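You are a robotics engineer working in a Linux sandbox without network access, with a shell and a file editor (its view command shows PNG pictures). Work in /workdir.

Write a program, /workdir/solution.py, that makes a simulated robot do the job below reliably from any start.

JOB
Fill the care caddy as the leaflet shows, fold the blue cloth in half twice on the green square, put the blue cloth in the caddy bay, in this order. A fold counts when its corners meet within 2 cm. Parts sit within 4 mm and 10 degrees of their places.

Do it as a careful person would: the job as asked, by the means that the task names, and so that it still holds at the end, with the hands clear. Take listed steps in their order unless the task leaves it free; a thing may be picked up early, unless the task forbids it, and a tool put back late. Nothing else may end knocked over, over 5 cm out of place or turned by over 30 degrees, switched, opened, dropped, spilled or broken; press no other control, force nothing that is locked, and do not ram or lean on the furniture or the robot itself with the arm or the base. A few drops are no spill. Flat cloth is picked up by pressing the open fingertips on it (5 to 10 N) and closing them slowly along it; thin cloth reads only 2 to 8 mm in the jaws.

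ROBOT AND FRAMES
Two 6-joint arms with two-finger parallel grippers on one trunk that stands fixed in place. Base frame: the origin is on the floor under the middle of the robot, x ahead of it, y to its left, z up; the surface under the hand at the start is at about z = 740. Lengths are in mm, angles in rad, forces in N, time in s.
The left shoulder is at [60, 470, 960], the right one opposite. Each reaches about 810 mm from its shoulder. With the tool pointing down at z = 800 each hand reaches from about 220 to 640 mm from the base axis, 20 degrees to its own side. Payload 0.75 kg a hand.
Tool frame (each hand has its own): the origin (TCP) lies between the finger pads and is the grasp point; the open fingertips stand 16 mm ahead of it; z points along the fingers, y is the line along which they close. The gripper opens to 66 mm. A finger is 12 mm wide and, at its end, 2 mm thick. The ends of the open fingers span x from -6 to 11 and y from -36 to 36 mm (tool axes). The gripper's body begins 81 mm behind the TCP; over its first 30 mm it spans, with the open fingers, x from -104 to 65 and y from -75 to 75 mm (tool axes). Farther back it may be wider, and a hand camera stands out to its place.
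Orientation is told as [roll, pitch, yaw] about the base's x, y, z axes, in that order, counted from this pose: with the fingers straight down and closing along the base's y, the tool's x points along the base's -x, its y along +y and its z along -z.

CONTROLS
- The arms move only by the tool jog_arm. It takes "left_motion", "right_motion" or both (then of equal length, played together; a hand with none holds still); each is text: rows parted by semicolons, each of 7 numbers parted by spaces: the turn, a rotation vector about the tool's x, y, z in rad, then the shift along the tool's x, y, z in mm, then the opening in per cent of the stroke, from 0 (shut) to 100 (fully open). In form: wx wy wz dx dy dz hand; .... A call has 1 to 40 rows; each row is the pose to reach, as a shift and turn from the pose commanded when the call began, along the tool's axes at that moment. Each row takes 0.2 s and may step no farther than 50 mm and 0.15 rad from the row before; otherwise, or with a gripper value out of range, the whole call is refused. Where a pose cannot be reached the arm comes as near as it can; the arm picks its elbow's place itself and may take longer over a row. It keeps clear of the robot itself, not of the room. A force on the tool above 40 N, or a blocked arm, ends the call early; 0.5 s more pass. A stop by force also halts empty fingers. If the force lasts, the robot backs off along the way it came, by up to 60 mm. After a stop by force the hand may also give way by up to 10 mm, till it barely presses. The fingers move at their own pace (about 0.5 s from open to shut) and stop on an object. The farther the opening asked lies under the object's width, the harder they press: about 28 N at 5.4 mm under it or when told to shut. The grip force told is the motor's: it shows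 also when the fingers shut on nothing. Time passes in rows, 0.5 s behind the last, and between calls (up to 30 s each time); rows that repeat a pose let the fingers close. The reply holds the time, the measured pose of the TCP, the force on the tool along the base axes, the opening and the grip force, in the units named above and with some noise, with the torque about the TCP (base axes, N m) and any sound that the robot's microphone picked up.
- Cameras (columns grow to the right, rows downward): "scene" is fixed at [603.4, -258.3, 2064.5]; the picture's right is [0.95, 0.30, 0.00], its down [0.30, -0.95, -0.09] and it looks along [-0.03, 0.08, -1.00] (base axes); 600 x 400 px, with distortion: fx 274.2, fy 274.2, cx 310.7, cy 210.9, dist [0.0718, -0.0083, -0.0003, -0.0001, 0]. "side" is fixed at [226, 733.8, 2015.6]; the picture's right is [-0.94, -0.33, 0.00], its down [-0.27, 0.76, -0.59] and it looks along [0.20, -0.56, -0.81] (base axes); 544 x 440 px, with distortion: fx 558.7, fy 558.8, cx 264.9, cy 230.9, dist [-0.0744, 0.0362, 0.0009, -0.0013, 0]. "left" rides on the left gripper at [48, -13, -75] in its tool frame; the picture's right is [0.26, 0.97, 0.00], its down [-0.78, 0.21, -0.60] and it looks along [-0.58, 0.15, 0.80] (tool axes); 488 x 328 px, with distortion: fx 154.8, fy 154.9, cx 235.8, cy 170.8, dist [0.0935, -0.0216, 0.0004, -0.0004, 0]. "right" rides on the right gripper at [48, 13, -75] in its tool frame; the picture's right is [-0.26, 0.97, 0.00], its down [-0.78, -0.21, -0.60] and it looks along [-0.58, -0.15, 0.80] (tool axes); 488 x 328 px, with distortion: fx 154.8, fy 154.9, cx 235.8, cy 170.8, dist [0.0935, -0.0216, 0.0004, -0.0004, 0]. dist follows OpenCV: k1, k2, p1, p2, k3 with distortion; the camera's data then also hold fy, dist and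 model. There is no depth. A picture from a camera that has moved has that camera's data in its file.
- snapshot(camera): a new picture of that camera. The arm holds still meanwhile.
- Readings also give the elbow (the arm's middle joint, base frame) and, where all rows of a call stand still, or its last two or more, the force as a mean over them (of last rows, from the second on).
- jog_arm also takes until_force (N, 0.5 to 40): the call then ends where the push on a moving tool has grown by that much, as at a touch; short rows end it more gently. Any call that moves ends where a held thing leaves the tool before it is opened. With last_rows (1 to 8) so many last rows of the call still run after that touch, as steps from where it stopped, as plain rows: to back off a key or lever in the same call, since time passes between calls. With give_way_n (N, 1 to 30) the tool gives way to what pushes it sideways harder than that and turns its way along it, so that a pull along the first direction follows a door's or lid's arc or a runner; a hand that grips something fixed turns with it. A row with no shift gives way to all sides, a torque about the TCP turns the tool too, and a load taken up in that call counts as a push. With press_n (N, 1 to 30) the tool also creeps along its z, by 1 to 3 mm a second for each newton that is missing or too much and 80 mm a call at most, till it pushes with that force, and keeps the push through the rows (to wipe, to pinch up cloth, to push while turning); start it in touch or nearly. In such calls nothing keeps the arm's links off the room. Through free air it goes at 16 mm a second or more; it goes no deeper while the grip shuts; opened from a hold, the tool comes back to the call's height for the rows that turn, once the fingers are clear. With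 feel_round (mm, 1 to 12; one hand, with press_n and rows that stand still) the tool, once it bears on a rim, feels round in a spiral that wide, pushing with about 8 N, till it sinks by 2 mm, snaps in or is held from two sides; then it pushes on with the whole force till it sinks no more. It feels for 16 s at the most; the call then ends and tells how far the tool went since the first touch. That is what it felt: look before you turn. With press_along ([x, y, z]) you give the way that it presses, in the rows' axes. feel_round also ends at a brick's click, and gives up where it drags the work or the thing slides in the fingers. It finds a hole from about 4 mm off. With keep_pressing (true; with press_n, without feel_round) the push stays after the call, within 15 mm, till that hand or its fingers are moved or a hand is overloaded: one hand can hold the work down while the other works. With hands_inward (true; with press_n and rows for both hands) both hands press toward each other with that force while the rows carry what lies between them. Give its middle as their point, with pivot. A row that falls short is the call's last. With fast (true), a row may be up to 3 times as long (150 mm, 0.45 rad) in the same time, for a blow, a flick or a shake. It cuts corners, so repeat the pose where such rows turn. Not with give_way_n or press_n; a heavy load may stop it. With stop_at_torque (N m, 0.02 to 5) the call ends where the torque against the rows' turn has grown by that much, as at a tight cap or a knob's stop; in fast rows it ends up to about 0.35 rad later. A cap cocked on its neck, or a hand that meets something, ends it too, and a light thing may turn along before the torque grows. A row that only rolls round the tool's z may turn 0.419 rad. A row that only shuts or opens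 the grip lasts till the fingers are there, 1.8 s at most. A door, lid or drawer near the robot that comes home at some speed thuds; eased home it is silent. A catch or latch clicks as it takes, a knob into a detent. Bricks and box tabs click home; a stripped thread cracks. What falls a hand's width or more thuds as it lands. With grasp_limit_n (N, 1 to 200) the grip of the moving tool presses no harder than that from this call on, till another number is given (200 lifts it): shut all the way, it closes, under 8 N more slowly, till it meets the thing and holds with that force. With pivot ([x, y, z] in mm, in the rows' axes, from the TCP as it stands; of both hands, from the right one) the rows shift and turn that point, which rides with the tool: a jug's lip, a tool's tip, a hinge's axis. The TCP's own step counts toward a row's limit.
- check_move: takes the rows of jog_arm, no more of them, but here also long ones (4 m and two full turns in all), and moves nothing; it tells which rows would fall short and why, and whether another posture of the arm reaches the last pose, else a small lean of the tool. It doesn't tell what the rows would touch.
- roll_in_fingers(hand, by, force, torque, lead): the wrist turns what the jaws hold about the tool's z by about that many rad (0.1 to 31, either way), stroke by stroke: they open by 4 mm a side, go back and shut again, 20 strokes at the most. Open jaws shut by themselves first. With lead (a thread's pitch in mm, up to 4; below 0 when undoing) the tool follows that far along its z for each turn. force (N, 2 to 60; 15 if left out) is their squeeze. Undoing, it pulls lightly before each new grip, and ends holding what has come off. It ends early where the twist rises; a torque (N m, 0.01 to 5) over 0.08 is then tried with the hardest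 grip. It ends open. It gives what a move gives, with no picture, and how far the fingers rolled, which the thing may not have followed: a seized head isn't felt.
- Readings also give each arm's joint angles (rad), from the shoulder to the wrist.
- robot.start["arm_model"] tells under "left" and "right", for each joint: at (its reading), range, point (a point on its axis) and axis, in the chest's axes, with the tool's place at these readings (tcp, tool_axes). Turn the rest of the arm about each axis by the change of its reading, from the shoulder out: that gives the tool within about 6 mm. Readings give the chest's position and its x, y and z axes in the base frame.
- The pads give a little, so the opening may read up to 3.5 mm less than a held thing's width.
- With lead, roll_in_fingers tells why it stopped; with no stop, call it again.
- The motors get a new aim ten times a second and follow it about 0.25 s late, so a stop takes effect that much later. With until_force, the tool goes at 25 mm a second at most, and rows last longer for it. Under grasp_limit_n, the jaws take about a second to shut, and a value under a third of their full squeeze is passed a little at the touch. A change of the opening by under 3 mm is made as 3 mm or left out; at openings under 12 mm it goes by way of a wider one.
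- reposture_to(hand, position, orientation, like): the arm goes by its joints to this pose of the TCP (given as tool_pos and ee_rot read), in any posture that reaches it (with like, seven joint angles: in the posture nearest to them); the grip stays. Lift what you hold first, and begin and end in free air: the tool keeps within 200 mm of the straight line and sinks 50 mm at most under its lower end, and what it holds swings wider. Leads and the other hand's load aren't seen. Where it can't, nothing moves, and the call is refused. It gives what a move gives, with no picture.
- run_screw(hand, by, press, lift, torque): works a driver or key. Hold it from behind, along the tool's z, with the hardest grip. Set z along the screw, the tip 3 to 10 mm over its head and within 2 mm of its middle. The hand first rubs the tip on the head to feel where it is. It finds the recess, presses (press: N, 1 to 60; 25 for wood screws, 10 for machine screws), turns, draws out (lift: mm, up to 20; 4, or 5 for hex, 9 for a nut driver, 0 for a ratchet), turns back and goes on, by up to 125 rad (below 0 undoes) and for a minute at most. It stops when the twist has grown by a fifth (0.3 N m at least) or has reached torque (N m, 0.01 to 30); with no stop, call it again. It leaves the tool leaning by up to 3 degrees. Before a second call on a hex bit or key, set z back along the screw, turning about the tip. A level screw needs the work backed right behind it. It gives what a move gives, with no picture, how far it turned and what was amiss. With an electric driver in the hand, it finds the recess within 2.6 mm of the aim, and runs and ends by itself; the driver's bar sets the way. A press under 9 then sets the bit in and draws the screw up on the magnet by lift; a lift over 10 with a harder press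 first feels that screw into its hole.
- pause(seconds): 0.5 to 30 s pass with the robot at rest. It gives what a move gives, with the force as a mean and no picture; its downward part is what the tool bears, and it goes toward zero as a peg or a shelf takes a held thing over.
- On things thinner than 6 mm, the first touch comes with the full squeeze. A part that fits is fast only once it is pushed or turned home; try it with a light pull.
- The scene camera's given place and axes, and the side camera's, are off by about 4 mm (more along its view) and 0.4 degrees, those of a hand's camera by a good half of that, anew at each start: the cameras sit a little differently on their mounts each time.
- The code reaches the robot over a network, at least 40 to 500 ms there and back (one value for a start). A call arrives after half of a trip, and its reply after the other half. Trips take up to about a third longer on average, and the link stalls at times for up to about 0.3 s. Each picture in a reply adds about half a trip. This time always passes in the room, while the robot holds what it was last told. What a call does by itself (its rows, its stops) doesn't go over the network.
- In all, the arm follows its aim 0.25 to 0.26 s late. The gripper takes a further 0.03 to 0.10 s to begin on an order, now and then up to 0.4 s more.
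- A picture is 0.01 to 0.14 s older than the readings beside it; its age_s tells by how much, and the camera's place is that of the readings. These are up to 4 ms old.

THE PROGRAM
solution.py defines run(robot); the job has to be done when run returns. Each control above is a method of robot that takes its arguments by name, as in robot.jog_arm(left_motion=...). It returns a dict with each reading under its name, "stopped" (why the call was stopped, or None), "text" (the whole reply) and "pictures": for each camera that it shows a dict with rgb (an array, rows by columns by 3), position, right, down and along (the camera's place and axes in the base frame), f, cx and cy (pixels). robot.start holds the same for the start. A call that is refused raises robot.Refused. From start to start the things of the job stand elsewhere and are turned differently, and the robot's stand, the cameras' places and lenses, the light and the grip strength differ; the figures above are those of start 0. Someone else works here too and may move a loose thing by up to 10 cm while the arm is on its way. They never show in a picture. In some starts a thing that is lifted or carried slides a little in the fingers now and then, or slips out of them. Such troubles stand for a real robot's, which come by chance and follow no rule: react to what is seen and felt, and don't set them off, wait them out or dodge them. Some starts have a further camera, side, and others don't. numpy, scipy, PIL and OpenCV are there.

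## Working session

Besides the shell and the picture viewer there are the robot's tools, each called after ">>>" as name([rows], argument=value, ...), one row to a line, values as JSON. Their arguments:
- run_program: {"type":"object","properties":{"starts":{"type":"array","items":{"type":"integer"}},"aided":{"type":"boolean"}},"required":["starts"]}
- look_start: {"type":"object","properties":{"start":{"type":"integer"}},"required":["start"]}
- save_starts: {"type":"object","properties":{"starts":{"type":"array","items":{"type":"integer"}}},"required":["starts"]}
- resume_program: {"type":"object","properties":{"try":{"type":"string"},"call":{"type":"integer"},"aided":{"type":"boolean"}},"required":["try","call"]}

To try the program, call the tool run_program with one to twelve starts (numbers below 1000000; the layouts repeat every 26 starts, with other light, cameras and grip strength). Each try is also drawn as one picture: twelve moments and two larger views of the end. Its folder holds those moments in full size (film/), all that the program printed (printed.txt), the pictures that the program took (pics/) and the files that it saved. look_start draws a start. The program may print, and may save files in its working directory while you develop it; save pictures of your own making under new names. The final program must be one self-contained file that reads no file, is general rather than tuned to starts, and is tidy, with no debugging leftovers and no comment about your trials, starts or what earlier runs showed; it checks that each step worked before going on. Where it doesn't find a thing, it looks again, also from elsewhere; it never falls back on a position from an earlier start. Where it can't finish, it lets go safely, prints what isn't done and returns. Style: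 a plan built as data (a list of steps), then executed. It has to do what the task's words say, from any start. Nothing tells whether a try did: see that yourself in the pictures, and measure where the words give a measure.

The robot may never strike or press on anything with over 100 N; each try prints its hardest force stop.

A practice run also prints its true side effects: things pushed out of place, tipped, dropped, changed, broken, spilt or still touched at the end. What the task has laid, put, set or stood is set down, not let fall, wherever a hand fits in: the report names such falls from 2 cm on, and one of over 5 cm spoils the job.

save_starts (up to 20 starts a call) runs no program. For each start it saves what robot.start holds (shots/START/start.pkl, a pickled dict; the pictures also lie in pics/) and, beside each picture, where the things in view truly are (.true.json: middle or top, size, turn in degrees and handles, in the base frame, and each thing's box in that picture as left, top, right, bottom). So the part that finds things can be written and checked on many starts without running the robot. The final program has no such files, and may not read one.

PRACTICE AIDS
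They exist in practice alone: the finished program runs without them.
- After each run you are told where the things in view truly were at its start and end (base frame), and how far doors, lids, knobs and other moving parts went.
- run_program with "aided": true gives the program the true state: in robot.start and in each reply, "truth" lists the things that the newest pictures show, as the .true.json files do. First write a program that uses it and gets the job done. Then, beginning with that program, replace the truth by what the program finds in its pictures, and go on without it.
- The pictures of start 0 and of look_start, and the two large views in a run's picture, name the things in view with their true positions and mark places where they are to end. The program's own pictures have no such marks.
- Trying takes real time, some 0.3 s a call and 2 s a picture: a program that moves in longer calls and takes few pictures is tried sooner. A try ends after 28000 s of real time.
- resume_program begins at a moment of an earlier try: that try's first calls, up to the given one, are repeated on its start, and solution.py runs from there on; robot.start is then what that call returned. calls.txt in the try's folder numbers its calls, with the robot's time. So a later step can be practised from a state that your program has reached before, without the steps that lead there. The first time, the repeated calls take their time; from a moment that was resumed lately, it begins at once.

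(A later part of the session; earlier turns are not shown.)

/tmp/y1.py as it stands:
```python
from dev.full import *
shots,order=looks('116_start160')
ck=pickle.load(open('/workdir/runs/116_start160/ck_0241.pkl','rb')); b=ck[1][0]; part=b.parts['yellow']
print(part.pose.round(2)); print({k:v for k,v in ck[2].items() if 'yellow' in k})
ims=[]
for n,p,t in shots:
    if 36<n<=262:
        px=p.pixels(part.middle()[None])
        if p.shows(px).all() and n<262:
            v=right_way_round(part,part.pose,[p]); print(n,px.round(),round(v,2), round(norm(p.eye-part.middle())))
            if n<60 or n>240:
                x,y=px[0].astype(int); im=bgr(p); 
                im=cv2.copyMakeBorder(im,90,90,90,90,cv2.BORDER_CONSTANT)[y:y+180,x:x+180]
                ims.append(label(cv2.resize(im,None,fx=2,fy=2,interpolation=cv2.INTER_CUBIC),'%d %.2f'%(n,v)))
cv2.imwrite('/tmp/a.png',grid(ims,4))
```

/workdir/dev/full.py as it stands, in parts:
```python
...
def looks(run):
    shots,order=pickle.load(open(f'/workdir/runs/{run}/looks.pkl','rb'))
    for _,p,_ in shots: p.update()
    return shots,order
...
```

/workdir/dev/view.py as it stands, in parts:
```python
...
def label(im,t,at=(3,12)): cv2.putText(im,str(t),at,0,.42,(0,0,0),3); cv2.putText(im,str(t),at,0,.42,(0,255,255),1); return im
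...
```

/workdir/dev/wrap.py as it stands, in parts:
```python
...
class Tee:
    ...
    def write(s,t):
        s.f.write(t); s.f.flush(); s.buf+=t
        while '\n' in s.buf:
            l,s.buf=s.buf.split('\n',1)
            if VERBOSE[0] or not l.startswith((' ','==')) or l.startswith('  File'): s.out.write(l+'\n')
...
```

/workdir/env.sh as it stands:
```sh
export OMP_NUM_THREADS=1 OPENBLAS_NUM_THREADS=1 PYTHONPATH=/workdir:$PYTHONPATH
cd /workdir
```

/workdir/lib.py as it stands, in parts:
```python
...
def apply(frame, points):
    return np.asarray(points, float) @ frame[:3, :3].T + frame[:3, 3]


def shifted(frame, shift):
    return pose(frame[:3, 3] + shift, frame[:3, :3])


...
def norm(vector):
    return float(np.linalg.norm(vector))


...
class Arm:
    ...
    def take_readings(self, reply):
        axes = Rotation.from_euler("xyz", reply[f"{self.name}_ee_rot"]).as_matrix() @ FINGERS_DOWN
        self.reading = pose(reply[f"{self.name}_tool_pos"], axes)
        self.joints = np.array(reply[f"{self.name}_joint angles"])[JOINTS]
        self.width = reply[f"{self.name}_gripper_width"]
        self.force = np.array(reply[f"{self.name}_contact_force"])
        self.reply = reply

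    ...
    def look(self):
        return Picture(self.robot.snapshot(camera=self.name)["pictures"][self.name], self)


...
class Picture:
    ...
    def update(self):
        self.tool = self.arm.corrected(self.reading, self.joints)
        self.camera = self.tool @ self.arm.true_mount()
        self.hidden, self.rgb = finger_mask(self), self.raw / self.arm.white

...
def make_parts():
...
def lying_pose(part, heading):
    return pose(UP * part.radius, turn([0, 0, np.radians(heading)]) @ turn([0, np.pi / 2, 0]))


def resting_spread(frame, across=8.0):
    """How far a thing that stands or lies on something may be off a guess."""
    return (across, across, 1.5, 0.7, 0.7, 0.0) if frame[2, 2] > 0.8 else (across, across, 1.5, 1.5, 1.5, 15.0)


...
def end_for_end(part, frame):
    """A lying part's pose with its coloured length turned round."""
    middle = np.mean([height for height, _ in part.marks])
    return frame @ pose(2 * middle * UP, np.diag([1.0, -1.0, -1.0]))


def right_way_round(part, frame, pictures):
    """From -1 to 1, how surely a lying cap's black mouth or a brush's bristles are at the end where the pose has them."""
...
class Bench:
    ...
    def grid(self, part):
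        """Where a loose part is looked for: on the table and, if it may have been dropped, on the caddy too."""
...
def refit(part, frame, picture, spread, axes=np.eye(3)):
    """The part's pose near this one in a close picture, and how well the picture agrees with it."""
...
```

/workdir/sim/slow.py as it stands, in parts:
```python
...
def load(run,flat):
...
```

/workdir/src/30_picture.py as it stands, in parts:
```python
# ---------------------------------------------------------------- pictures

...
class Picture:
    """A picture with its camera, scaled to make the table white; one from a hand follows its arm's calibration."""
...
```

View /tmp/a.png

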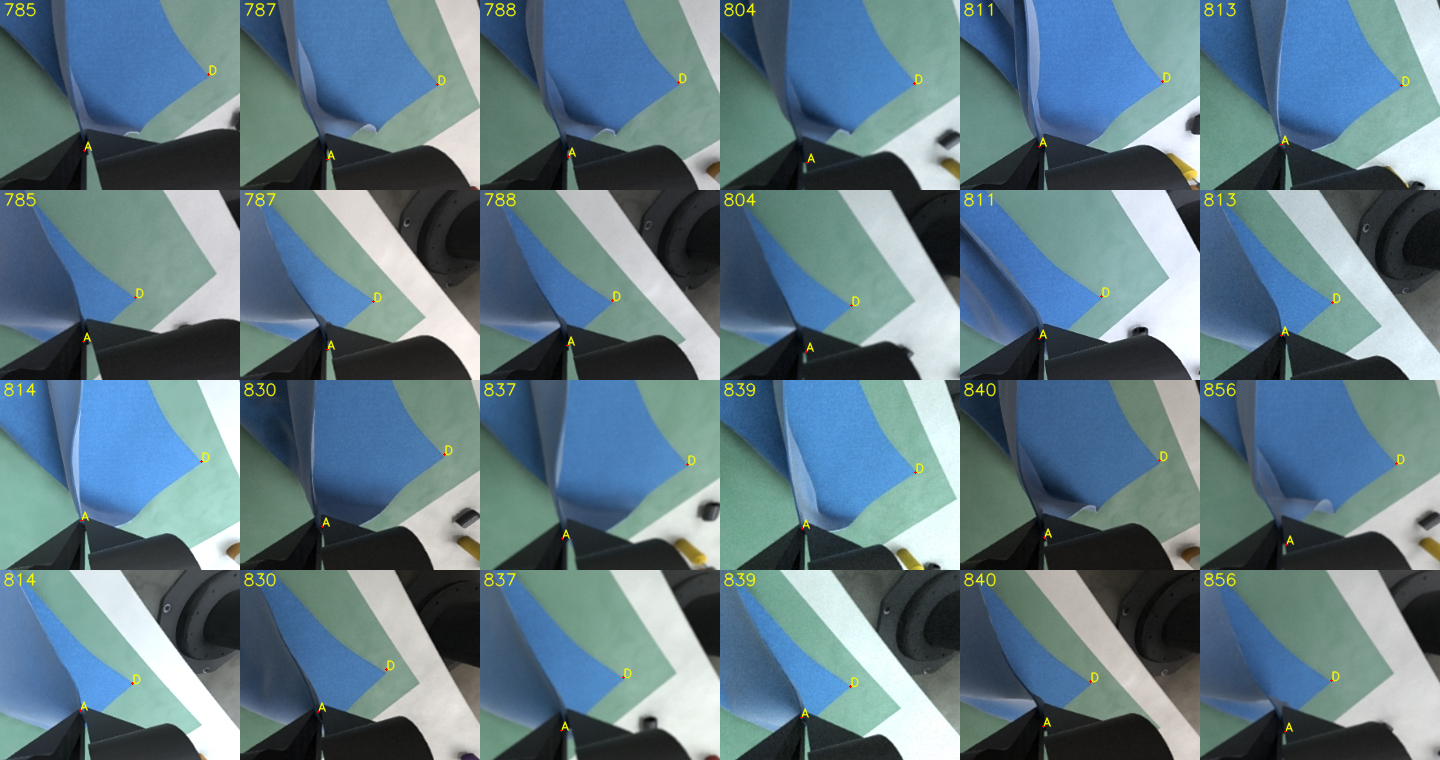

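```bash
cd /workdir && . ./env.sh && cat dev/view.py | head -30; sed -i 's/ims.append(label(\(.*\),'"'"'%d %.2f'"'"'%(n,v)))/im=\1; cv2.putText(im,"%d %.2f"%(n,v),(4,20),0,.7,(0,0,255),2); ims.append(im)/' /tmp/y1.py; sed -i 's/cv2.imwrite.*/cv2.imwrite("\/tmp\/a.png",np.hstack(ims[-4:]))/' /tmp/y1.py; sed -i 's/if n<60 or n>240/if n in (40,42,205,246,248)/' /tmp/y1.py; python /tmp/y1.py | tail -1
```

```text
from lib import *
def bgr(p,gain=200,gam=.8): return (p.rgb[...,::-1].clip(0,9)**gam*gain).clip(0,255).astype(np.uint8).copy()
def grid(ims,cols,out='/workdir/v/a.png',sc=1):
    ims=[cv2.resize(i,None,fx=sc,fy=sc,interpolation=cv2.INTER_AREA if sc<1 else cv2.INTER_CUBIC) for i in ims]
    H=max(i.shape[0] for i in ims);W=max(i.shape[1] for i in ims)
    ims=[cv2.copyMakeBorder(i,0,H-i.shape[0]+2,0,W-i.shape[1]+2,0) for i in ims]
    while len(ims)%cols: ims.append(ims[0]*0)
    cv2.imwrite(out,np.vstack([np.hstack(ims[i:i+cols]) for i in range(0,len(ims),cols)]))
def label(im,t,at=(3,12)): cv2.putText(im,str(t),at,0,.42,(0,0,0),3); cv2.putText(im,str(t),at,0,.42,(0,255,255),1); return im
def top(p,xr,yr,res=1.5,z=TABLE,gain=200):
    """view from above: x up, y to the left"""
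    x,y=np.meshgrid(np.arange(xr[1],xr[0],-res),np.arange(yr[1],yr[0],-res),indexing='ij')
    uv=p.pixels(np.stack([x,y,x*0+z],-1)); im=p.sample(p.rgb,uv)*(0.3+0.7*p.shows(uv))[...,None]
    return (im[...,::-1].clip(0,9)**.8*gain).clip(0,255).astype(np.uint8).copy()
def top_px(P,xr,yr,res=1.5): return (int(round((yr[1]-P[1])/res)),int(round((xr[1]-P[0])/res)))
def overlay(p,part,F,half=40,sc=3,edges=True):
    u,v=p.pixels(apply(F,UP*min(part.height,60)/2)).round(); im=cv2.resize(cv2.getRectSubPix(bgr(p),(2*half+1,2*half+1),(float(u),float(v))),None,fx=sc,fy=sc,interpolation=cv2.INTER_CUBIC)
    if edges:
        e=part.edges(apply(inverse(F),p.eye)).moved(F); h=p.find_edges(e,1.5); at=p.pixels(e.points); ok=h.found&(abs(np.sum((at-h.pixels)*h.across,1))<1)
        for q,o in zip((at-[u,v]+half+.5)*sc-.5,ok): cv2.circle(im,tuple(q.round().astype(int).tolist()),1,(255,0,0) if o else (0,0,255),-1)
    return im
def from_truth(cal,truth,p): return apply(cal.caddy@inverse(flat_pose(*truth['care caddy']['centre'][:2],0,DECK)),p)
248 [[240. 146.]] 0.02 110
```

View /tmp/a.png

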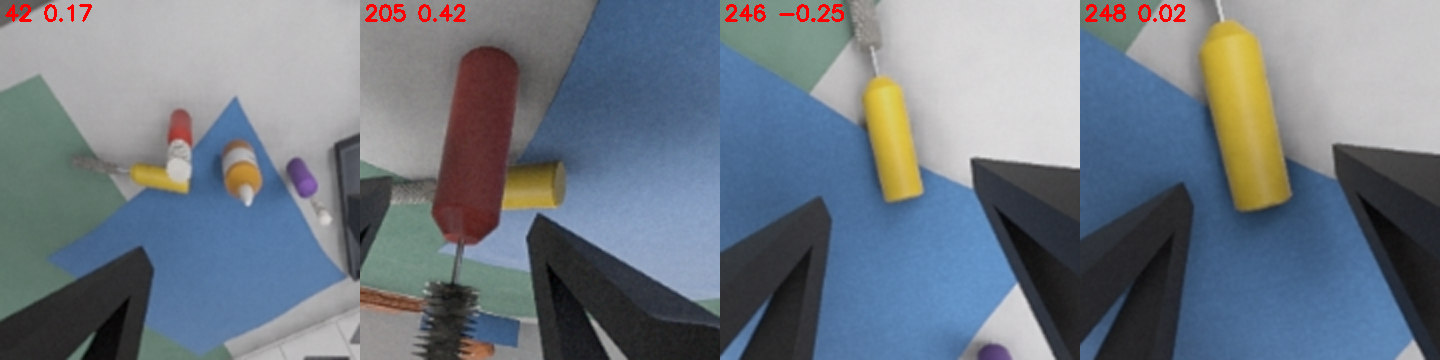

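```bash
cd /workdir && . ./env.sh && cat > /tmp/y2.py <<'E'
from dev.full import *
import io,contextlib
parts=make_parts()
for d in sorted(glob.glob('/workdir/runs/116_*')+glob.glob('/workdir/runs/104_*')):
    run=d.split('/')[-1]
    shots,order=pickle.load(open(d+'/looks.pkl','rb')); start,log=pickle.load(open(d+'/log.pkl','rb'))
    cks=sorted(glob.glob(d+'/ck_*')); ck=pickle.load(open(cks[0],'rb')); b=ck[1][0]; off=(b.square[:3,3]-ck[2]['green square']['top'])*[1,1,0]
    for n,p,_ in shots:
        tr=log[n-1][2].get('truth') or []
        tr=tr.values() if isinstance(tr,dict) else tr
        for t in tr:
            c=t['name'].split()[0]
            if c in RING_COLOURS and 'brush' in t['name'] and 80<t.get('tilt',0)<100 and t['centre'][2]<756:
                C=np.array(t['centre'])+off
                if norm(C-apply(p.tool,TIP))>95: continue
                if p.rgb is None: p.update()
                part=parts[c]; res=[]
                with contextlib.redirect_stdout(io.StringIO()):
                    for h in (t['yaw']+90,t['yaw']-90,t['yaw'],t['yaw']+180):
                        F=lying_pose(part,h); F=shifted(F,(C-apply(F,53.5*UP))*[1,1,0])
                        res.append(refit(part,F,p,resting_spread(F,5)))
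                    F,s=max(res,key=lambda r:r[1]); G,s2=refit(part,end_for_end(part,F),p,resting_spread(F,3))
                print(run[:3],run[9:],n,c,'dist %.0f'%norm(C-p.eye),'agree %.2f %.2f diff %.2f'%(s,s2,s-s2),'vote %.2f flipped %.2f'%(right_way_round(part,F,[p]),right_way_round(part,G,[p])))
E
python /tmp/y2.py
```

```text
116 160 205 yellow dist 169 agree 0.00 0.00 diff 0.00 vote 0.00 flipped 0.00
116 160 246 yellow dist 169 agree 0.00 0.00 diff 0.00 vote -0.10 flipped 0.10
116 160 248 yellow dist 118 agree 0.11 0.11 diff 0.01 vote -0.08 flipped 0.02
116 952 232 red dist 93 agree 0.00 0.00 diff 0.00 vote 0.00 flipped 0.00
116 952 255 red dist 160 agree 0.15 0.16 diff -0.01 vote 0.38 flipped -0.03
116 952 257 red dist 115 agree 0.16 0.15 diff 0.02 vote 0.07 flipped 0.02
116 952 275 red dist 130 agree 0.15 0.16 diff -0.01 vote 0.18 flipped -0.21
116 952 280 red dist 163 agree 0.13 0.11 diff 0.02 vote -0.01 flipped -0.15
116 952 282 red dist 113 agree 0.16 0.14 diff 0.02 vote -0.13 flipped 0.03
```

```bash
cd /workdir && . ./env.sh && sed -i 's/F=shifted(F,(C-apply(F,53.5\*UP))\*\[1,1,0\])/F=shifted(F,(C-apply(F,53.5*UP))*[1,1,0]+(TABLE+1)*UP)/' /tmp/y2.py && grep -l "move \(red\|yellow\|purple\)" runs/*/full.txt | xargs -n1 dirname | sed 's/runs.//' | cut -c1-3 | uniq -c | tr '\n' ' '; sed -i "s#glob.glob('/workdir/runs/104_\*')#glob.glob('/workdir/runs/104_*')+glob.glob('/workdir/runs/094_*')#" /tmp/y2.py; python /tmp/y2.py
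```

```text
     11 043      11 094       9 104      12 116 Traceback (most recent call last):
  File "/tmp/y2.py", line 6, in <module>
    shots,order=pickle.load(open(d+'/looks.pkl','rb')); start,log=pickle.load(open(d+'/log.pkl','rb'))
                            ~~~~^^^^^^^^^^^^^^^^^^^^^
FileNotFoundError: [Errno 2] No such file or directory: '/workdir/runs/094_start0/looks.pkl'
```

```bash
cd /workdir && . ./env.sh && sed -n 1,60p src/30_picture.py; cat > /tmp/y2.py <<'E'
from dev.full import *
import io,contextlib
parts=make_parts()
for d in sorted(glob.glob('/workdir/runs/116_*')+glob.glob('/workdir/runs/104_*')+glob.glob('/workdir/runs/094_*')):
    run=d.split('/')[-1]
    try:
        start,log=pickle.load(open(d+'/log.pkl','rb'))
        cks=sorted(glob.glob(d+'/ck_*')); ck=pickle.load(open(cks[0],'rb')); b=ck[1][0]; off=(b.square[:3,3]-ck[2]['green square']['top'])*[1,1,0]
    except Exception as e: print(run,repr(e)[:60]); continue
    for n,(name,kw,reply) in enumerate(log,1):
        if name!='snapshot' or n<38 or kw['camera'] not in ('left','right'): continue
        tr=reply.get('truth') or []
        tr=tr.values() if isinstance(tr,dict) else tr
        arm=getattr(b,kw['camera']); arm.take_readings(reply)
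        for t in tr:
            c=t['name'].split()[0]
            if c in RING_COLOURS and 'brush' in t['name'] and 80<t.get('tilt',0)<100 and t['centre'][2]<756:
                C=np.array(t['centre'])+off
                if norm(C-apply(arm.tool,TIP))>95 or arm.width<25: continue
                p=Picture(reply['pictures'][arm.name],arm)
                part=parts[c]; res=[]
                with contextlib.redirect_stdout(io.StringIO()):
                    for h in (t['yaw']+90,t['yaw']-90,t['yaw'],t['yaw']+180):
                        F=lying_pose(part,h); F=shifted(F,(C-apply(F,53.5*UP))*[1,1,0]+(TABLE+1)*UP)
                        res.append(refit(part,F,p,resting_spread(F,5)))
                    F,s=max(res,key=lambda r:r[1]); G,s2=refit(part,end_for_end(part,F),p,resting_spread(F,3))
                print(run[:3],run[9:],n,c,'dist %.0f'%norm(C-p.eye),'agree %.2f %.2f diff %.2f'%(s,s2,s-s2),'vote %.2f flipped %.2f'%(right_way_round(part,F,[p]),right_way_round(part,G,[p])))
E
python /tmp/y2.py
```

```text
# ---------------------------------------------------------------- pictures

def camera_pose(data):
    u, _, vt = np.linalg.svd(np.array([data["right"], data["down"], data["along"]], float).T)
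    return pose(data["position"], u @ vt)


def white_of(rgb):
    """How a camera renders the light grey of the table, judged from the pale things in one picture."""
    pixels = rgb.reshape(-1, 3)[::5].astype(np.float32)
    bright, dim = pixels.max(1), pixels.min(1)
    pale = (bright - dim < 0.25 * bright) & (bright < 253)
    if pale.sum() < 200:
        return np.full(3, max(np.percentile(bright, 90), 60), np.float32)
    cast = np.median(pixels[pale & (dim >= np.percentile(dim[pale], 75))], 0)
    return np.float32(cast / cast.mean() * max(np.percentile(dim, 94), 120))


class Picture:
    """A picture with its camera, scaled to make the table white; one from a hand follows its arm's calibration."""

    def __init__(self, data, arm=None):
        self.focal = np.array([data["f"], data.get("fy", data["f"])], float)
        self.centre = np.array([data["cx"], data["cy"]], float) - 0.5
        self.dist = np.array(data.get("dist", np.zeros(5)), float)
        self.camera = camera_pose(data)
        self.arm = arm
        self.raw = data["rgb"]
        self.size = self.raw.shape[:2]
        if arm:
            self.reading, self.joints, self.width = self.camera @ inverse(arm.told_mount), arm.joints, arm.width
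            self.update()
        else:
            self.hidden, self.rgb = np.zeros(self.size, np.uint8), self.raw / white_of(self.raw)

    def update(self):
        self.tool = self.arm.corrected(self.reading, self.joints)
        self.camera = self.tool @ self.arm.true_mount()
        self.hidden, self.rgb = finger_mask(self), self.raw / self.arm.white

    @property
    def eye(self):
        return self.camera[:3, 3]

    def pixels(self, points, camera=None):
        local = apply(inverse(self.camera if camera is None else camera), points)
        depth = np.maximum(local[..., 2], 0.05 * np.hypot(local[..., 0], local[..., 1]) + 1e-6)
        x, y = local[..., 0] / depth, local[..., 1] / depth
        k1, k2, p1, p2, k3 = self.dist
        r2 = np.minimum(x * x + y * y, 3.6)
        gain = 1 + r2 * (k1 + r2 * (k2 + r2 * k3))
        bent = np.stack([x * gain + 2 * p1 * x * y + p2 * (r2 + 2 * x * x),
                         y * gain + p1 * (r2 + 2 * y * y) + 2 * p2 * x * y], -1)
        return bent * self.focal + self.centre

    def rays(self, pixels):
        flat = (np.asarray(pixels, float).reshape(-1, 2) - self.centre) / self.focal
        flat = cv2.undistortPointsIter(flat[:, None], np.eye(3), self.dist, None, None, (3, 30, 1e-9))[:, 0]
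        return unit(np.c_[flat, np.ones(len(flat))] @ self.camera[:3, :3].T)

094_start0 TypeError("'Bench' object is not subscriptable")
094_start1 TypeError("'Bench' object is not subscriptable")
094_start10 TypeError("'Bench' object is not subscriptable")
094_start12 TypeError("'Bench' object is not subscriptable")
094_start13 TypeError("'Bench' object is not subscriptable")
094_start14 TypeError("'Bench' object is not subscriptable")
094_start2 TypeError("'Bench' object is not subscriptable")
094_start4 TypeError("'Bench' object is not subscriptable")
094_start5 TypeError("'Bench' object is not subscriptable")
094_start6 TypeError("'Bench' object is not subscriptable")
094_start7 TypeError("'Bench' object is not subscriptable")
094_start8 TypeError("'Bench' object is not subscriptable")Traceback (most recent call last):
  File "/tmp/y2.py", line 14, in <module>
    arm=getattr(b,kw['camera']); arm.take_readings(reply)
                                 ~~~~~~~~~~~~~~~~~^^^^^^^
  File "/workdir/lib.py", line 153, in take_readings
    axes = Rotation.from_euler("xyz", reply[f"{self.name}_ee_rot"]).as_matrix() @ FINGERS_DOWN
                                      ~~~~~^^^^^^^^^^^^^^^^^^^^^^^
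KeyError: 'right_ee_rot'
```

```bash
cd /workdir && . ./env.sh && python - <<'E'
s=open('/tmp/y2.py').read()
s=s.replace("b=ck[1][0];","b=ck[1][0] if isinstance(ck[1],tuple) else ck[1];")
s=s.replace("        if name!='snapshot'","        for a in b.arms:\n            if isinstance(reply,dict) and a.name+'_ee_rot' in reply: a.take_readings(reply)\n        if name!='snapshot'")
s=s.replace("; arm.take_readings(reply)\n        for t","\n        for t")
open('/tmp/y2.py','w').write(s)
E
python /tmp/y2.py
```

```text
094 4 231 yellow dist 164 agree 0.32 0.34 diff -0.02 vote 0.00 flipped 0.00
094 4 258 yellow dist 163 agree 0.39 0.42 diff -0.03 vote -0.41 flipped 0.41
094 4 290 yellow dist 164 agree 1.00 0.81 diff 0.19 vote 0.17 flipped -0.17
094 4 292 yellow dist 115 agree 0.93 0.73 diff 0.20 vote 0.19 flipped -0.20
116 160 205 yellow dist 169 agree 0.43 0.40 diff 0.03 vote -0.40 flipped 0.37
116 160 246 yellow dist 169 agree 0.99 0.79 diff 0.20 vote 0.23 flipped -0.22
116 160 248 yellow dist 118 agree 0.94 0.77 diff 0.17 vote -0.03 flipped 0.03
116 952 232 red dist 93 agree 0.95 0.91 diff 0.03 vote -0.16 flipped 0.15
116 952 255 red dist 160 agree 1.00 0.77 diff 0.23 vote 1.00 flipped -1.00
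116 952 257 red dist 115 agree 0.88 0.73 diff 0.15 vote 1.00 flipped -1.00
116 952 275 red dist 130 agree 0.98 0.83 diff 0.16 vote 0.00 flipped 0.00
116 952 280 red dist 163 agree 0.99 0.77 diff 0.22 vote 1.00 flipped -1.00
116 952 282 red dist 113 agree 0.94 0.73 diff 0.22 vote 0.47 flipped -0.55
```

```bash
cd /workdir && . ./env.sh && python - <<'E'
s=open('/tmp/y2.py').read()
s=s.replace("c=t['name'].split()[0]","c='cap' if t['name'].endswith('cap') else t['name']")
s=s.replace("c in RING_COLOURS and 'brush' in t['name'] and","c=='cap' and").replace("53.5*UP","12.5*UP")
s=s.replace("for h in (t['yaw']+90,t['yaw']-90,t['yaw'],t['yaw']+180)","for h in (t['yaw']+90,t['yaw']-90)").replace(">95 or",">75 or")
s=s.replace("F,s=max(res,key=lambda r:r[1])","F,s=res[1]")
open('/tmp/y3.py','w').write(s)
E
python /tmp/y3.py | head -50
```

```text
094 0 158 cap dist 117 agree 0.00 0.12 diff -0.12 vote -0.46 flipped 0.39
094 0 184 cap dist 156 agree 0.00 0.43 diff -0.43 vote 0.00 flipped 0.00
094 0 186 cap dist 109 agree 0.11 0.12 diff -0.01 vote 0.00 flipped 0.00
094 1 149 cap dist 141 agree 0.99 0.89 diff 0.10 vote 0.00 flipped 0.00
094 1 169 cap dist 141 agree 0.96 0.93 diff 0.03 vote 0.23 flipped -0.17
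094 1 171 cap dist 108 agree 0.81 0.76 diff 0.04 vote 1.00 flipped -0.68
094 10 159 cap dist 154 agree 0.57 1.00 diff -0.43 vote 0.00 flipped 0.00
094 10 161 cap dist 108 agree 0.77 0.91 diff -0.14 vote 0.00 flipped 0.00
094 10 177 cap dist 124 agree 1.00 0.88 diff 0.11 vote 0.00 flipped 0.00
094 10 178 cap dist 124 agree 1.00 0.94 diff 0.06 vote 0.00 flipped 0.00
094 10 183 cap dist 153 agree 0.94 0.88 diff 0.06 vote 0.50 flipped -0.52
094 10 185 cap dist 114 agree 0.77 0.73 diff 0.04 vote 0.91 flipped -0.30
094 12 94 cap dist 165 agree 0.99 0.95 diff 0.04 vote 0.00 flipped 0.00
094 12 96 cap dist 127 agree 0.71 0.62 diff 0.08 vote 0.00 flipped 0.00
094 12 174 cap dist 157 agree 1.00 0.87 diff 0.13 vote 0.00 flipped 0.00
094 12 176 cap dist 107 agree 0.89 0.76 diff 0.13 vote 0.00 flipped 0.00
094 12 195 cap dist 120 agree 0.97 1.00 diff -0.03 vote 0.00 flipped 0.00
094 12 196 cap dist 120 agree 0.93 0.96 diff -0.03 vote 0.00 flipped 0.00
094 12 199 cap dist 145 agree 0.79 0.84 diff -0.05 vote 0.21 flipped -0.06
094 12 201 cap dist 112 agree 0.71 0.74 diff -0.03 vote 0.63 flipped -0.05
094 13 160 cap dist 105 agree 0.83 0.80 diff 0.04 vote 0.00 flipped 0.00
094 13 184 cap dist 165 agree 1.00 0.89 diff 0.11 vote 0.00 flipped 0.00
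094 13 186 cap dist 115 agree 0.86 0.75 diff 0.11 vote 0.00 flipped 0.00
094 13 208 cap dist 133 agree 0.85 0.97 diff -0.11 vote 0.00 flipped 0.00
094 13 209 cap dist 134 agree 0.86 1.00 diff -0.14 vote 0.00 flipped 0.00
094 13 214 cap dist 149 agree 0.85 1.00 diff -0.15 vote -0.70 flipped 0.74
094 13 235 cap dist 158 agree 0.83 1.00 diff -0.17 vote 0.00 flipped 0.00
094 13 237 cap dist 110 agree 0.84 0.99 diff -0.15 vote 0.00 flipped 0.00
094 13 255 cap dist 130 agree 0.97 1.00 diff -0.03 vote 0.00 flipped 0.00
094 13 256 cap dist 130 agree 0.97 1.00 diff -0.03 vote 0.00 flipped 0.00
094 13 259 cap dist 164 agree 0.87 0.97 diff -0.10 vote 0.00 flipped 0.00
094 13 261 cap dist 114 agree 0.83 1.00 diff -0.17 vote 0.00 flipped 0.00
094 14 84 cap dist 100 agree 0.91 0.89 diff 0.02 vote 0.00 flipped 0.00
094 2 112 cap dist 157 agree 0.00 0.00 diff 0.00 vote 0.00 flipped 0.00
094 2 138 cap dist 157 agree 0.87 1.00 diff -0.13 vote 0.00 flipped 0.00
094 2 140 cap dist 108 agree 0.87 1.00 diff -0.13 vote 0.00 flipped 0.00
094 4 150 cap dist 140 agree 0.45 0.95 diff -0.50 vote -0.47 flipped 0.47
094 4 152 cap dist 84 agree 0.55 0.58 diff -0.03 vote 0.00 flipped 0.00
094 4 174 cap dist 157 agree 0.87 1.00 diff -0.13 vote 0.00 flipped 0.00
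094 4 176 cap dist 111 agree 0.73 0.88 diff -0.15 vote 0.00 flipped 0.00
094 4 194 cap dist 132 agree 0.91 0.99 diff -0.08 vote 0.00 flipped 0.00
094 4 195 cap dist 132 agree 0.84 0.91 diff -0.07 vote 0.00 flipped 0.00
094 4 200 cap dist 157 agree 0.87 1.00 diff -0.13 vote 0.00 flipped 0.00
094 4 202 cap dist 107 agree 0.87 1.00 diff -0.13 vote 0.00 flipped 0.00
094 5 149 cap dist 149 agree 0.99 0.88 diff 0.11 vote 0.00 flipped 0.00
094 5 151 cap dist 99 agree 0.85 0.65 diff 0.21 vote 0.00 flipped 0.00
094 5 168 cap dist 118 agree 0.87 0.76 diff 0.11 vote 0.00 flipped 0.00
094 5 169 cap dist 118 agree 0.88 0.78 diff 0.10 vote 0.00 flipped 0.00
094 5 174 cap dist 155 agree 0.74 0.59 diff 0.15 vote 0.00 flipped 0.00
094 5 176 cap dist 109 agree 0.65 0.51 diff 0.14 vote 0.00 flipped 0.00
```

```bash
cd /workdir && . ./env.sh && cat > /tmp/s1.py <<'E'
from dev.full import *
shots,order=looks('116_start953')
sel=[s for s in shots if s[0]>361]
print([s[0] for s in sel])
ims=[]
for n,p,t in sel[1::2][:8]:
    im=top(p,(250,800),(-750,0),2.0); label(im,n); ims.append(im)
    print(n,np.array(t['own_corners']).round().tolist())
grid(ims,4,'/tmp/a.png')
E
python /tmp/s1.py; sed -n 1,200p src/70_cloth_sight.py
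```

```text
[365, 367, 377, 379, 390, 392, 402, 404, 413, 415, 425, 427]
367 [[335.0, -129.0, 741.0], [422.0, -394.0, 741.0], [692.0, -310.0, 741.0], [603.0, -50.0, 741.0]]
379 [[246.0, -383.0, 741.0], [368.0, -635.0, 741.0], [607.0, -489.0, 741.0], [500.0, -271.0, 743.0]]
392 [[243.0, -387.0, 741.0], [367.0, -639.0, 741.0], [604.0, -495.0, 741.0], [499.0, -274.0, 743.0]]
404 [[245.0, -383.0, 741.0], [354.0, -641.0, 741.0], [602.0, -516.0, 741.0], [508.0, -287.0, 743.0]]
415 [[313.0, -354.0, 741.0], [355.0, -632.0, 741.0], [628.0, -580.0, 741.0], [593.0, -329.0, 743.0]]
427 [[311.0, -347.0, 741.0], [346.0, -625.0, 741.0], [618.0, -580.0, 742.0], [592.0, -327.0, 743.0]]
# ---------------------------------------------------------------- the cloth and how it is seen

CLOTH = 281.0                     # the side of the open cloth
LEFT, RIGHT = 0, 1
ACROSS, INWARD = np.arange(-56, 57, 2.0), np.arange(-60, 110, 1.0)     # the map of a corner: its rows and columns
EDGE_STEPS = np.arange(-2, 9)     # by how many columns an edge may go inward from one row to the next


@dataclass
class Cloth:
    """Its near corners, which stay below, and its far ones, which are folded onto them; the left one comes first."""
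    lower: np.ndarray
    upper: np.ndarray
    skew: float = -5.0            # by how much the crease's middle lies to the left of the lower corners' middle
    doubts: tuple = (3.0, 3.0)    # by how much the lower corners may be off
    tip: np.ndarray = None        # the outermost point at the two right corners

    @property
    def middle(self):
        return on_table(np.mean([self.lower, self.upper], (0, 1)))

    def frame(self, side):
        """The frame of a lower corner: x runs towards the crease, y towards the other side."""
        leftward = flat(self.lower[LEFT] - self.lower[RIGHT])
        return pose(on_table(self.lower[side]), np.c_[np.cross(leftward, UP), leftward * (1 if side == RIGHT else -1), UP])

    def gap(self, side):
        return apply(inverse(self.frame(side)), self.upper[side])[:2]


def blueness(rgb):
    """About 0.11 for the cloth and not over 0 for the rest, in light and in shade."""
    red, green, blue = np.moveaxis(rgb, -1, 0)
    return np.minimum(blue - green, 2 * (green - red)) / (red + green + blue + 0.02)


def cloth_evidence(pictures, grid):
    """For each point, 1 where the cloth shows, -1 where something else does and 0 where it is out of sight."""
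    votes = 0
    for picture in pictures:
        pixels = picture.pixels(grid)
        votes += np.where(blueness(picture.sample(picture.rgb, pixels)) > 0.045, 1, -1) * picture.shows(pixels)
    return np.sign(votes)


def largest_patch(mask):
    patches, _ = ndimage.label(ndimage.binary_opening(mask))
    return patches == 1 + np.argmax(np.bincount(patches.ravel(), minlength=2)[1:])


def cloth_points(pictures, around, reach, height):
    """The points of the largest patch of cloth near a place, taken to lie at this height over the table."""
    grid = table_grid(around[0] + reach * np.array([-1, 1]), around[1] + reach * np.array([-1, 1]), 2.0, TABLE + height)
    return grid[largest_patch(cloth_evidence(pictures, grid) > 0)]


def fit_corner(frame, pictures, length, doubt):
    """The frame of a corner near this one, with the cloth towards x and y, and the share of its edges that show there."""
    places = np.arange(6, length, 4.0)[:, None]
    edges = Edges.join([Edges.of(places * along, along, -inward, "blue") for along, inward in (np.eye(3)[:2], np.eye(3)[1::-1])])
    return fit(lambda eye: edges, frame, pictures, (doubt, doubt, 0, 0, 0, 4), (10, 6, 4, 2.5, 1.5))


def outermost(picture, frame):
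    """The point of the cloth that juts out farthest near a corner's frame; None if that is hidden."""
    inward = unit(frame[:3, 0] + frame[:3, 1])
    along, across = np.mgrid[-38:39, -52:53]
    grid = on_table(frame[:3, 3], 1.5) + along[..., None] * inward + across[..., None] * np.cross(UP, inward)
    seen = cloth_evidence([picture], grid)
    cloth = largest_patch(seen > 0)
    if cloth.sum() < 60:
        return None
    first = along[cloth].min()
    tip = cloth & (along < first + 5)
    if first < -34 or np.abs(across[tip]).max() > 50 or np.mean(seen[ndimage.binary_dilation(tip, iterations=3)] == 0) > 0.1:
        return None
    return grid[tip].mean(0) - inward * (along[tip].mean() - first + 2.5)


def open_cloth(pictures, grid):
    """The cloth that lies open in these pictures, and how much of it does."""
    square, score = best_square(cloth_evidence(pictures, grid), grid, CLOTH / 2)
    if score < 0.45:
        return None, 0.0
    corners, shares = [], []
    for x, y in ((-1, 1), (-1, -1), (1, 1), (1, -1)):
        guess = square @ pose([x * CLOTH / 2, y * CLOTH / 2, 1], np.diag([-x, -y, 1.0]))
        seen, share = fit_corner(guess, pictures, 110, 6)
        corners.append((seen if share > 0.4 else guess)[:3, 3])
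        shares.append(share)
    return Cloth(*np.reshape(corners, (2, 2, 3))), min(shares)


def corner_map(picture, corner, inward):
    """In each row of a corner's map, where the cloth begins; and for each cell, how plainly an edge shows on the cloth."""
    across = np.arange(ACROSS[0], ACROSS[-1] + 1)[:, None, None] * np.cross(UP, inward)
    pixels = picture.pixels(corner + across + INWARD[:, None] * inward)
    rgb = picture.sample(picture.rgb, pixels)
    cloth = ndimage.binary_opening((blueness(ndimage.gaussian_filter(rgb, (0.7, 0.7, 0))) > 0.04) & picture.shows(pixels))
    inner = ndimage.binary_erosion(cloth, iterations=2, border_value=1)
    if inner.sum() < 500:
        raise Trouble("the cloth's corner is not where it was")
    nearest = ndimage.distance_transform_edt(~inner, return_distances=False, return_indices=True)
    shade = np.log(rgb.sum(-1) + 0.05)[tuple(nearest)]
    a, b, aa, ab, bb = (ndimage.gaussian_filter(shade, 1.1, order) for order in ((1, 0), (0, 1), (2, 0), (1, 1), (0, 2)))
    line = (aa + bb) / 2 + np.hypot((aa - bb) / 2, ab) + 0.2 * np.hypot(a, b)
    line = np.where(inner, np.clip(line / (np.median(line[inner]) + 0.004) - 1.6, -1, 1.5), -0.3)
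    outline = np.where(cloth.any(1), INWARD[cloth.argmax(1)] - 2, INWARD[-1])
    return outline[::2], ndimage.maximum_filter1d(line, 2, 0)[::2]


def cheapest_edges(cost):
    """For each cell, the cost of the best edge from there to the first row, and a function that gives its columns."""
    total, steps = cost.copy(), np.zeros(cost.shape, int)
    reached = np.clip(np.arange(len(INWARD)) + EDGE_STEPS[:, None], 0, len(INWARD) - 1)
    for row in range(1, len(cost)):
        options = total[row - 1][reached] + (0.07 * np.abs(EDGE_STEPS - 2) ** 1.5 + 0.6 * (EDGE_STEPS < 0))[:, None]
        total[row] += options.min(0)
        steps[row] = np.take_along_axis(reached, options.argmin(0)[None], 0)[0]

    def columns(row, column):
        return columns(row - 1, steps[row, column]) + [column] if row else [column]
    return total, columns


def unlikely(misses):
    """The cost of misses, told in their usual size; now and then one is much greater."""
    return 2.5 * np.log1p(np.square(misses) / 4)


def corner_choices(picture, frame, doubt):
    """Places for the lower of two corners near a frame, a few for the upper one, and the cost of each pair.

    The upper layer's edges follow the outline or a dark line; the lower layer has to account for the rest of the outline.
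    """
    corner, inward = frame[:3, 3] + 2 * UP, unit(frame[:3, 0] + frame[:3, 1])
    axes = np.array([np.cross(UP, inward), inward])
    outline, line = corner_map(picture, corner, inward)
    depth = INWARD - outline[:, None]
    cost = np.where(depth < -1, 3.0, np.where(depth < 2.7, -0.25, -line)) * np.exp(-0.5 * (ACROSS / 45) ** 2)[:, None]
    (first, first_columns), (last, last_columns) = cheapest_edges(cost), cheapest_edges(cost[::-1])
    tips = first + last[::-1] - cost + 0.5 * (ACROSS[:, None] ** 2 + INWARD ** 2) / doubt ** 2

    places = np.reshape(np.meshgrid(*[np.arange(-24, 25, 1.5)] * 2), (2, -1)).T
    slants, run = np.arange(-15, 16, 3.0), ACROSS - places[:, 0, None, None]
    miss = (places[:, 1, None, None] + np.abs(run) * np.tan(np.radians(45 + slants))[:, None] - outline) / (1.2 + 0.036 * np.abs(run))
    misfit = np.array([run < 0, run >= 0]) * miss ** 2 / (1 + miss ** 2) * np.exp(-0.5 * (ACROSS / 21) ** 2)
    protrusion, shortfall = 2.25 * np.sum(misfit * (miss < 0), -1) + 0.5 * (slants / 7) ** 2, 0.5 * misfit * (miss > 0)

    uppers, costs = [], []
    for row, column in sorted(np.argwhere(tips == ndimage.minimum_filter(tips, (7, 13))), key=lambda cell: tips[tuple(cell)])[:6]:
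        edge = INWARD[first_columns(row, column) + last_columns(len(ACROSS) - 1 - row, column)[-2::-1]]
        uppers.append((ACROSS[row], INWARD[column] - 1.5))
        costs.append(tips[row, column] + np.min(protrusion + shortfall @ np.clip((edge - outline - 2) / 2, 0, 1), -1).sum(0))
    return corner + (places + (0, 1)) @ axes, corner + np.array(uppers) @ axes, np.array(costs)


def crease_of(points, frame):
    """How far the strip reaches along its right corner's x at seven places from left to right, and the y of its middle there."""
    local = apply(inverse(frame), points)
    places = np.linspace(CLOTH - 25, 25, 7)
    depths = np.array([local[np.abs(local[:, 1] - place) < 3, 0].max(initial=0) for place in places])
    band = local[np.abs(local[:, 0] - np.interp(-local[:, 1], -places, depths) + 20) < 6, 1]
    return depths, (band.min() + band.max()) / 2 if len(band) else CLOTH / 2


def folded_strip(cloth, choices, depths, middle):
    """The cloth, folded once, that best agrees with the choices for its corners, with its crease and with what was expected."""
    back, sides = inverse(cloth.frame(RIGHT)), []
    for expected, doubt, (lowers, uppers, costs), depth in zip(apply(back, cloth.lower), cloth.doubts, choices, depths[[0, -1]]):
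        x, y = (apply(back, lowers) - expected)[:, :2].T
        costs = costs + unlikely((2 * depth - x - expected[0] - apply(back, uppers)[:, :1] - 272) / 7)
        sides.append((x, y, costs.min(0) + 1.5 * unlikely(np.hypot(x, y) / doubt), costs.argmin(0)))
    (left_x, left_y, left_cost), (right_x, right_y, right_cost) = np.array(sides[LEFT][:3])[..., None], sides[RIGHT][:3]
    skew = middle - (norm(cloth.lower[LEFT] - cloth.lower[RIGHT]) + left_y + right_y) / 2 + 0.4 * (left_x - right_x)
    total = left_cost + right_cost + unlikely((skew - cloth.skew) / 4) + unlikely((left_y - right_y) / 4)
    best = np.unravel_index(total.argmin(), total.shape)
    return Cloth(np.array([choices[side][0][best[side]] for side in (LEFT, RIGHT)]),
                 np.array([choices[side][1][sides[side][3][best[side]]] for side in (LEFT, RIGHT)]), (skew[best] + cloth.skew) / 2)


@dataclass
class Stack:
    """The cloth folded twice, by its outline: x of its frame runs from the loose corners to the folded one."""
    frame: np.ndarray
    sides: np.ndarray
    fullness: float
    folded_corner: np.ndarray

    @staticmethod
    def of(points, diagonal):
        """The stack that these points show, its diagonal having about that bearing."""
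        if len(points) < 1000:
            raise Trouble("the folded cloth is not where it was")
        middle, sides, angle = cv2.minAreaRect(np.float32(points[:, :2]))
        frame = flat_pose(*middle, np.radians(wound_near(angle + 45, diagonal, 90)))
        along = apply(inverse(frame), points)[:, 0]
        tip = points[along > along.max() - 10].mean(0)
        tip += frame[:3, 0] * (along.max() - apply(inverse(frame), tip)[0])
        return Stack(frame, np.array(sides), 4 * len(points) / np.prod(sides), on_table(tip))
```

View /tmp/a.png

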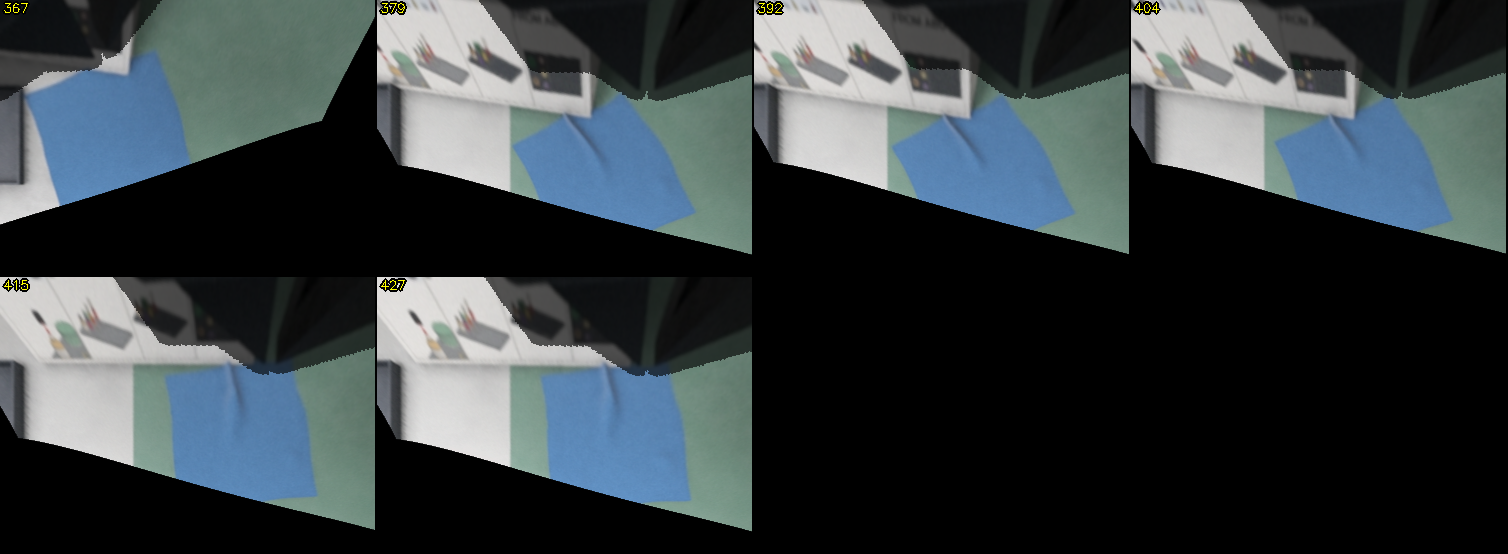

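```bash
cd /workdir && . ./env.sh && grep -n -A8 "def leaflet_block" src/*.py; sed -n 200,230p src/70_cloth_sight.py; ls shots | head -50 | tr '\n' ' '; python - <<'E'
import json,glob,numpy as np
for s in range(26):
    T={}
    for f in glob.glob(f'/workdir/shots/{s}/**/*.true.json',recursive=True):
        d=json.load(open(f)); d=d if isinstance(d,list) else d.get('things',d)
        for t in (d.values() if isinstance(d,dict) else d):
            if isinstance(t,dict) and 'name' in t: T[t['name']]=t
    if s==17: print([ (k,{a:b for a,b in v.items() if a not in('box','name')}) for k,v in T.items() if 'leaf' in k or 'stand' in k], list(T))
    c=np.array(T['blue cloth']['own_corners'])[:,:2]; cad=np.array(T['care caddy']['centre'][:2])
    print(s,cad,(c-cad).round().astype(int).tolist(),T['blue cloth']['top_z'])
E
```

```text
src/40_calibration.py:28:def leaflet_block(caddy):
src/40_calibration.py-29-    """The room behind the caddy, where the leaflet leans."""
src/40_calibration.py-30-    foot = caddy @ pose([CADDY_HALF[0] + 20, -70, TABLE - DECK], turn([0, np.radians(27), 0]))
src/40_calibration.py-31-    return Block(foot @ pose([100, 0, 150]), (100, 350, 150))
src/40_calibration.py-32-
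src/40_calibration.py-33-
src/40_calibration.py-34-def table_grid(x_range, y_range, step, z):
src/40_calibration.py-35-    x, y = np.meshgrid(np.arange(*x_range, step), np.arange(*y_range, step), indexing="ij")
src/40_calibration.py-36-    return np.stack([x, y, np.full(x.shape, z)], -1)
        return Stack(frame, np.array(sides), 4 * len(points) / np.prod(sides), on_table(tip))

    @property
    def tidy(self):
        return self.sides.max() < 180 and self.sides.min() > 110 and self.fullness > 0.75


0 1 10 11 12 13 14 15 16 17 18 19 2 20 21 22 23 24 25 3 4 5 6 7 8 9 0 [512. 155.] [[-174, -183], [-147, -462], [135, -437], [105, -158]] 743.0
1 [462. 155.] [[-197, -261], [-99, -520], [168, -426], [67, -163]] 745.0
2 [512. 105.] [[-116, -146], [-110, -424], [173, -425], [166, -145]] 748.0
3 [512.   5.] [[-132, -173], [-69, -423], [206, -359], [123, -92]] 768.0
4 [512. 105.] [[-169, -228], [-90, -496], [182, -421], [101, -152]] 743.0
5 [512. 105.] [[-87, -151], [-74, -429], [208, -419], [192, -138]] 751.0
6 [562.  55.] [[-101, -176], [-168, -449], [105, -521], [171, -248]] 743.0
7 [562. 105.] [[-94, -158], [-86, -439], [197, -437], [190, -156]] 743.0
8 [562. 155.] [[-81, -153], [-92, -435], [191, -450], [202, -170]] 747.0
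9 [462. 155.] [[-142, -260], [-33, -510], [229, -402], [117, -145]] 761.0
10 [512.   5.] [[-185, -200], [-136, -477], [143, -432], [94, -157]] 743.0
11 [512. 105.] [[-123, -116], [-107, -386], [177, -377], [149, -97]] 764.0
12 [512.  55.] [[-76, -140], [-110, -399], [171, -438], [202, -160]] 779.0
13 [512. 105.] [[-81, -136], [-154, -390], [118, -468], [190, -196]] 781.0
14 [512. 105.] [[-165, -177], [-123, -454], [156, -417], [115, -142]] 746.0
15 [512. 105.] [[-120, -144], [-165, -420], [114, -471], [157, -193]] 743.0
16 [512. 105.] [[-146, -165], [-168, -443], [114, -470], [134, -190]] 743.0
[] ['grease tub', 'oil bottle', 'red nozzle brush', 'yellow nozzle brush', 'purple nozzle brush', 'grease tub lid', 'oil bottle cap', 'blue cloth', 'green square', 'caddy bay', 'care caddy']
17 [512. 105.] [[-176, -236], [-90, -499], [180, -415], [89, -152]] 749.0
18 [512. 105.] [[-148, -169], [-176, -449], [106, -481], [133, -202]] 743.0
19 [562.  55.] [[-77, -152], [-175, -410], [87, -517], [186, -254]] 746.0
20 [512. 105.] [[-181, -159], [-196, -436], [85, -457], [99, -178]] 748.0
21 [512. 105.] [[-96, -178], [-126, -458], [156, -490], [179, -211]] 744.0
22 [512.  55.] [[-79, -158], [-94, -428], [187, -457], [202, -177]] 751.0
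23 [512. 105.] [[-159, -159], [-175, -435], [105, -456], [120, -177]] 746.0
24 [512. 105.] [[-155, -181], [-149, -462], [134, -461], [129, -181]] 747.0
25 [512. 105.] [[-98, -153], [-202, -415], [62, -515], [156, -250]] 764.0
```

```bash
cd /workdir && for d in runs/116_* runs/104_* runs/094_*; do s=${d##*start}; echo -n "${d:5:3} L$((s%26)) : "; grep 'R open' $d/full.txt | awk '{printf "%s ", $NF}'; grep -m1 'strip true' $d/full.txt | cut -d' ' -f6-9 | tr '\n' ' '; echo; done | sort -k2,2V
```

```text
094 L0 : 
104 L0 : 3.0 3.0 A [16,2] B [3,3] 
094 L1 : 
094 L2 : 
104 L2 : 8.0 6.0 A [16,14] B [2,4] 
104 L3 : 28.0 28.0 28.0 6.0 6.0 A [12,3] B [1,3] 
094 L4 : 
104 L4 : 
116 L4 : 
094 L5 : 
094 L6 : 
104 L6 : 3.0 4.0 
094 L7 : 
104 L7 : 3.0 3.0 3.0 3.0 3.0 
116 L7 : 3.0 3.0 3.0 A [2,14] B [19,-10] 
094 L8 : 
104 L9 : 21.0 21.0 3.0 3.0 A [-1,-6] B [-32,12] 
094 L10 : 
116 L10 : 3.0 3.0 A [24,10] B [8,-1] 
104 L11 : 24.0 24.0 24.0 25.0 
116 L11 : 24.0 24.0 24.0 25.0 25.0 25.0 4.0 4.0 4.0 4.0 4.0 4.0 A [2,7] B [6,-5] 
094 L12 : 
104 L12 : 39.0 3.0 A [17,12] B [1,12] 
094 L13 : 
104 L13 : 42.0 3.0 A [4,9] B [-2,-5] 
116 L13 : 41.0 3.0 A [-1,16] B [20,-12] 
094 L14 : 
104 L14 : 5.0 3.0 A [4,7] B [0,-7] 
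116 L15 : 3.0 3.0 A [9,2] B [3,-2] 
116 L16 : 3.0 3.0 A [8,17] B [-3,1] 
116 L17 : 7.0 18.0 18.0 19.0 16.0 16.0 
104 L19 : 6.0 4.0 A [17,16] B [3,13] 
116 L20 : 3.0 3.0 A [19,8] B [20,-6] 
116 L21 : 4.0 3.0 A [2,12] B [7,-2] 
116 L22 : 11.0 5.0 A [6,3] B [4,-3] 
116 L25 : 24.0 24.0 24.0 3.0 3.0 A [4,6] B [5,-3] 
```

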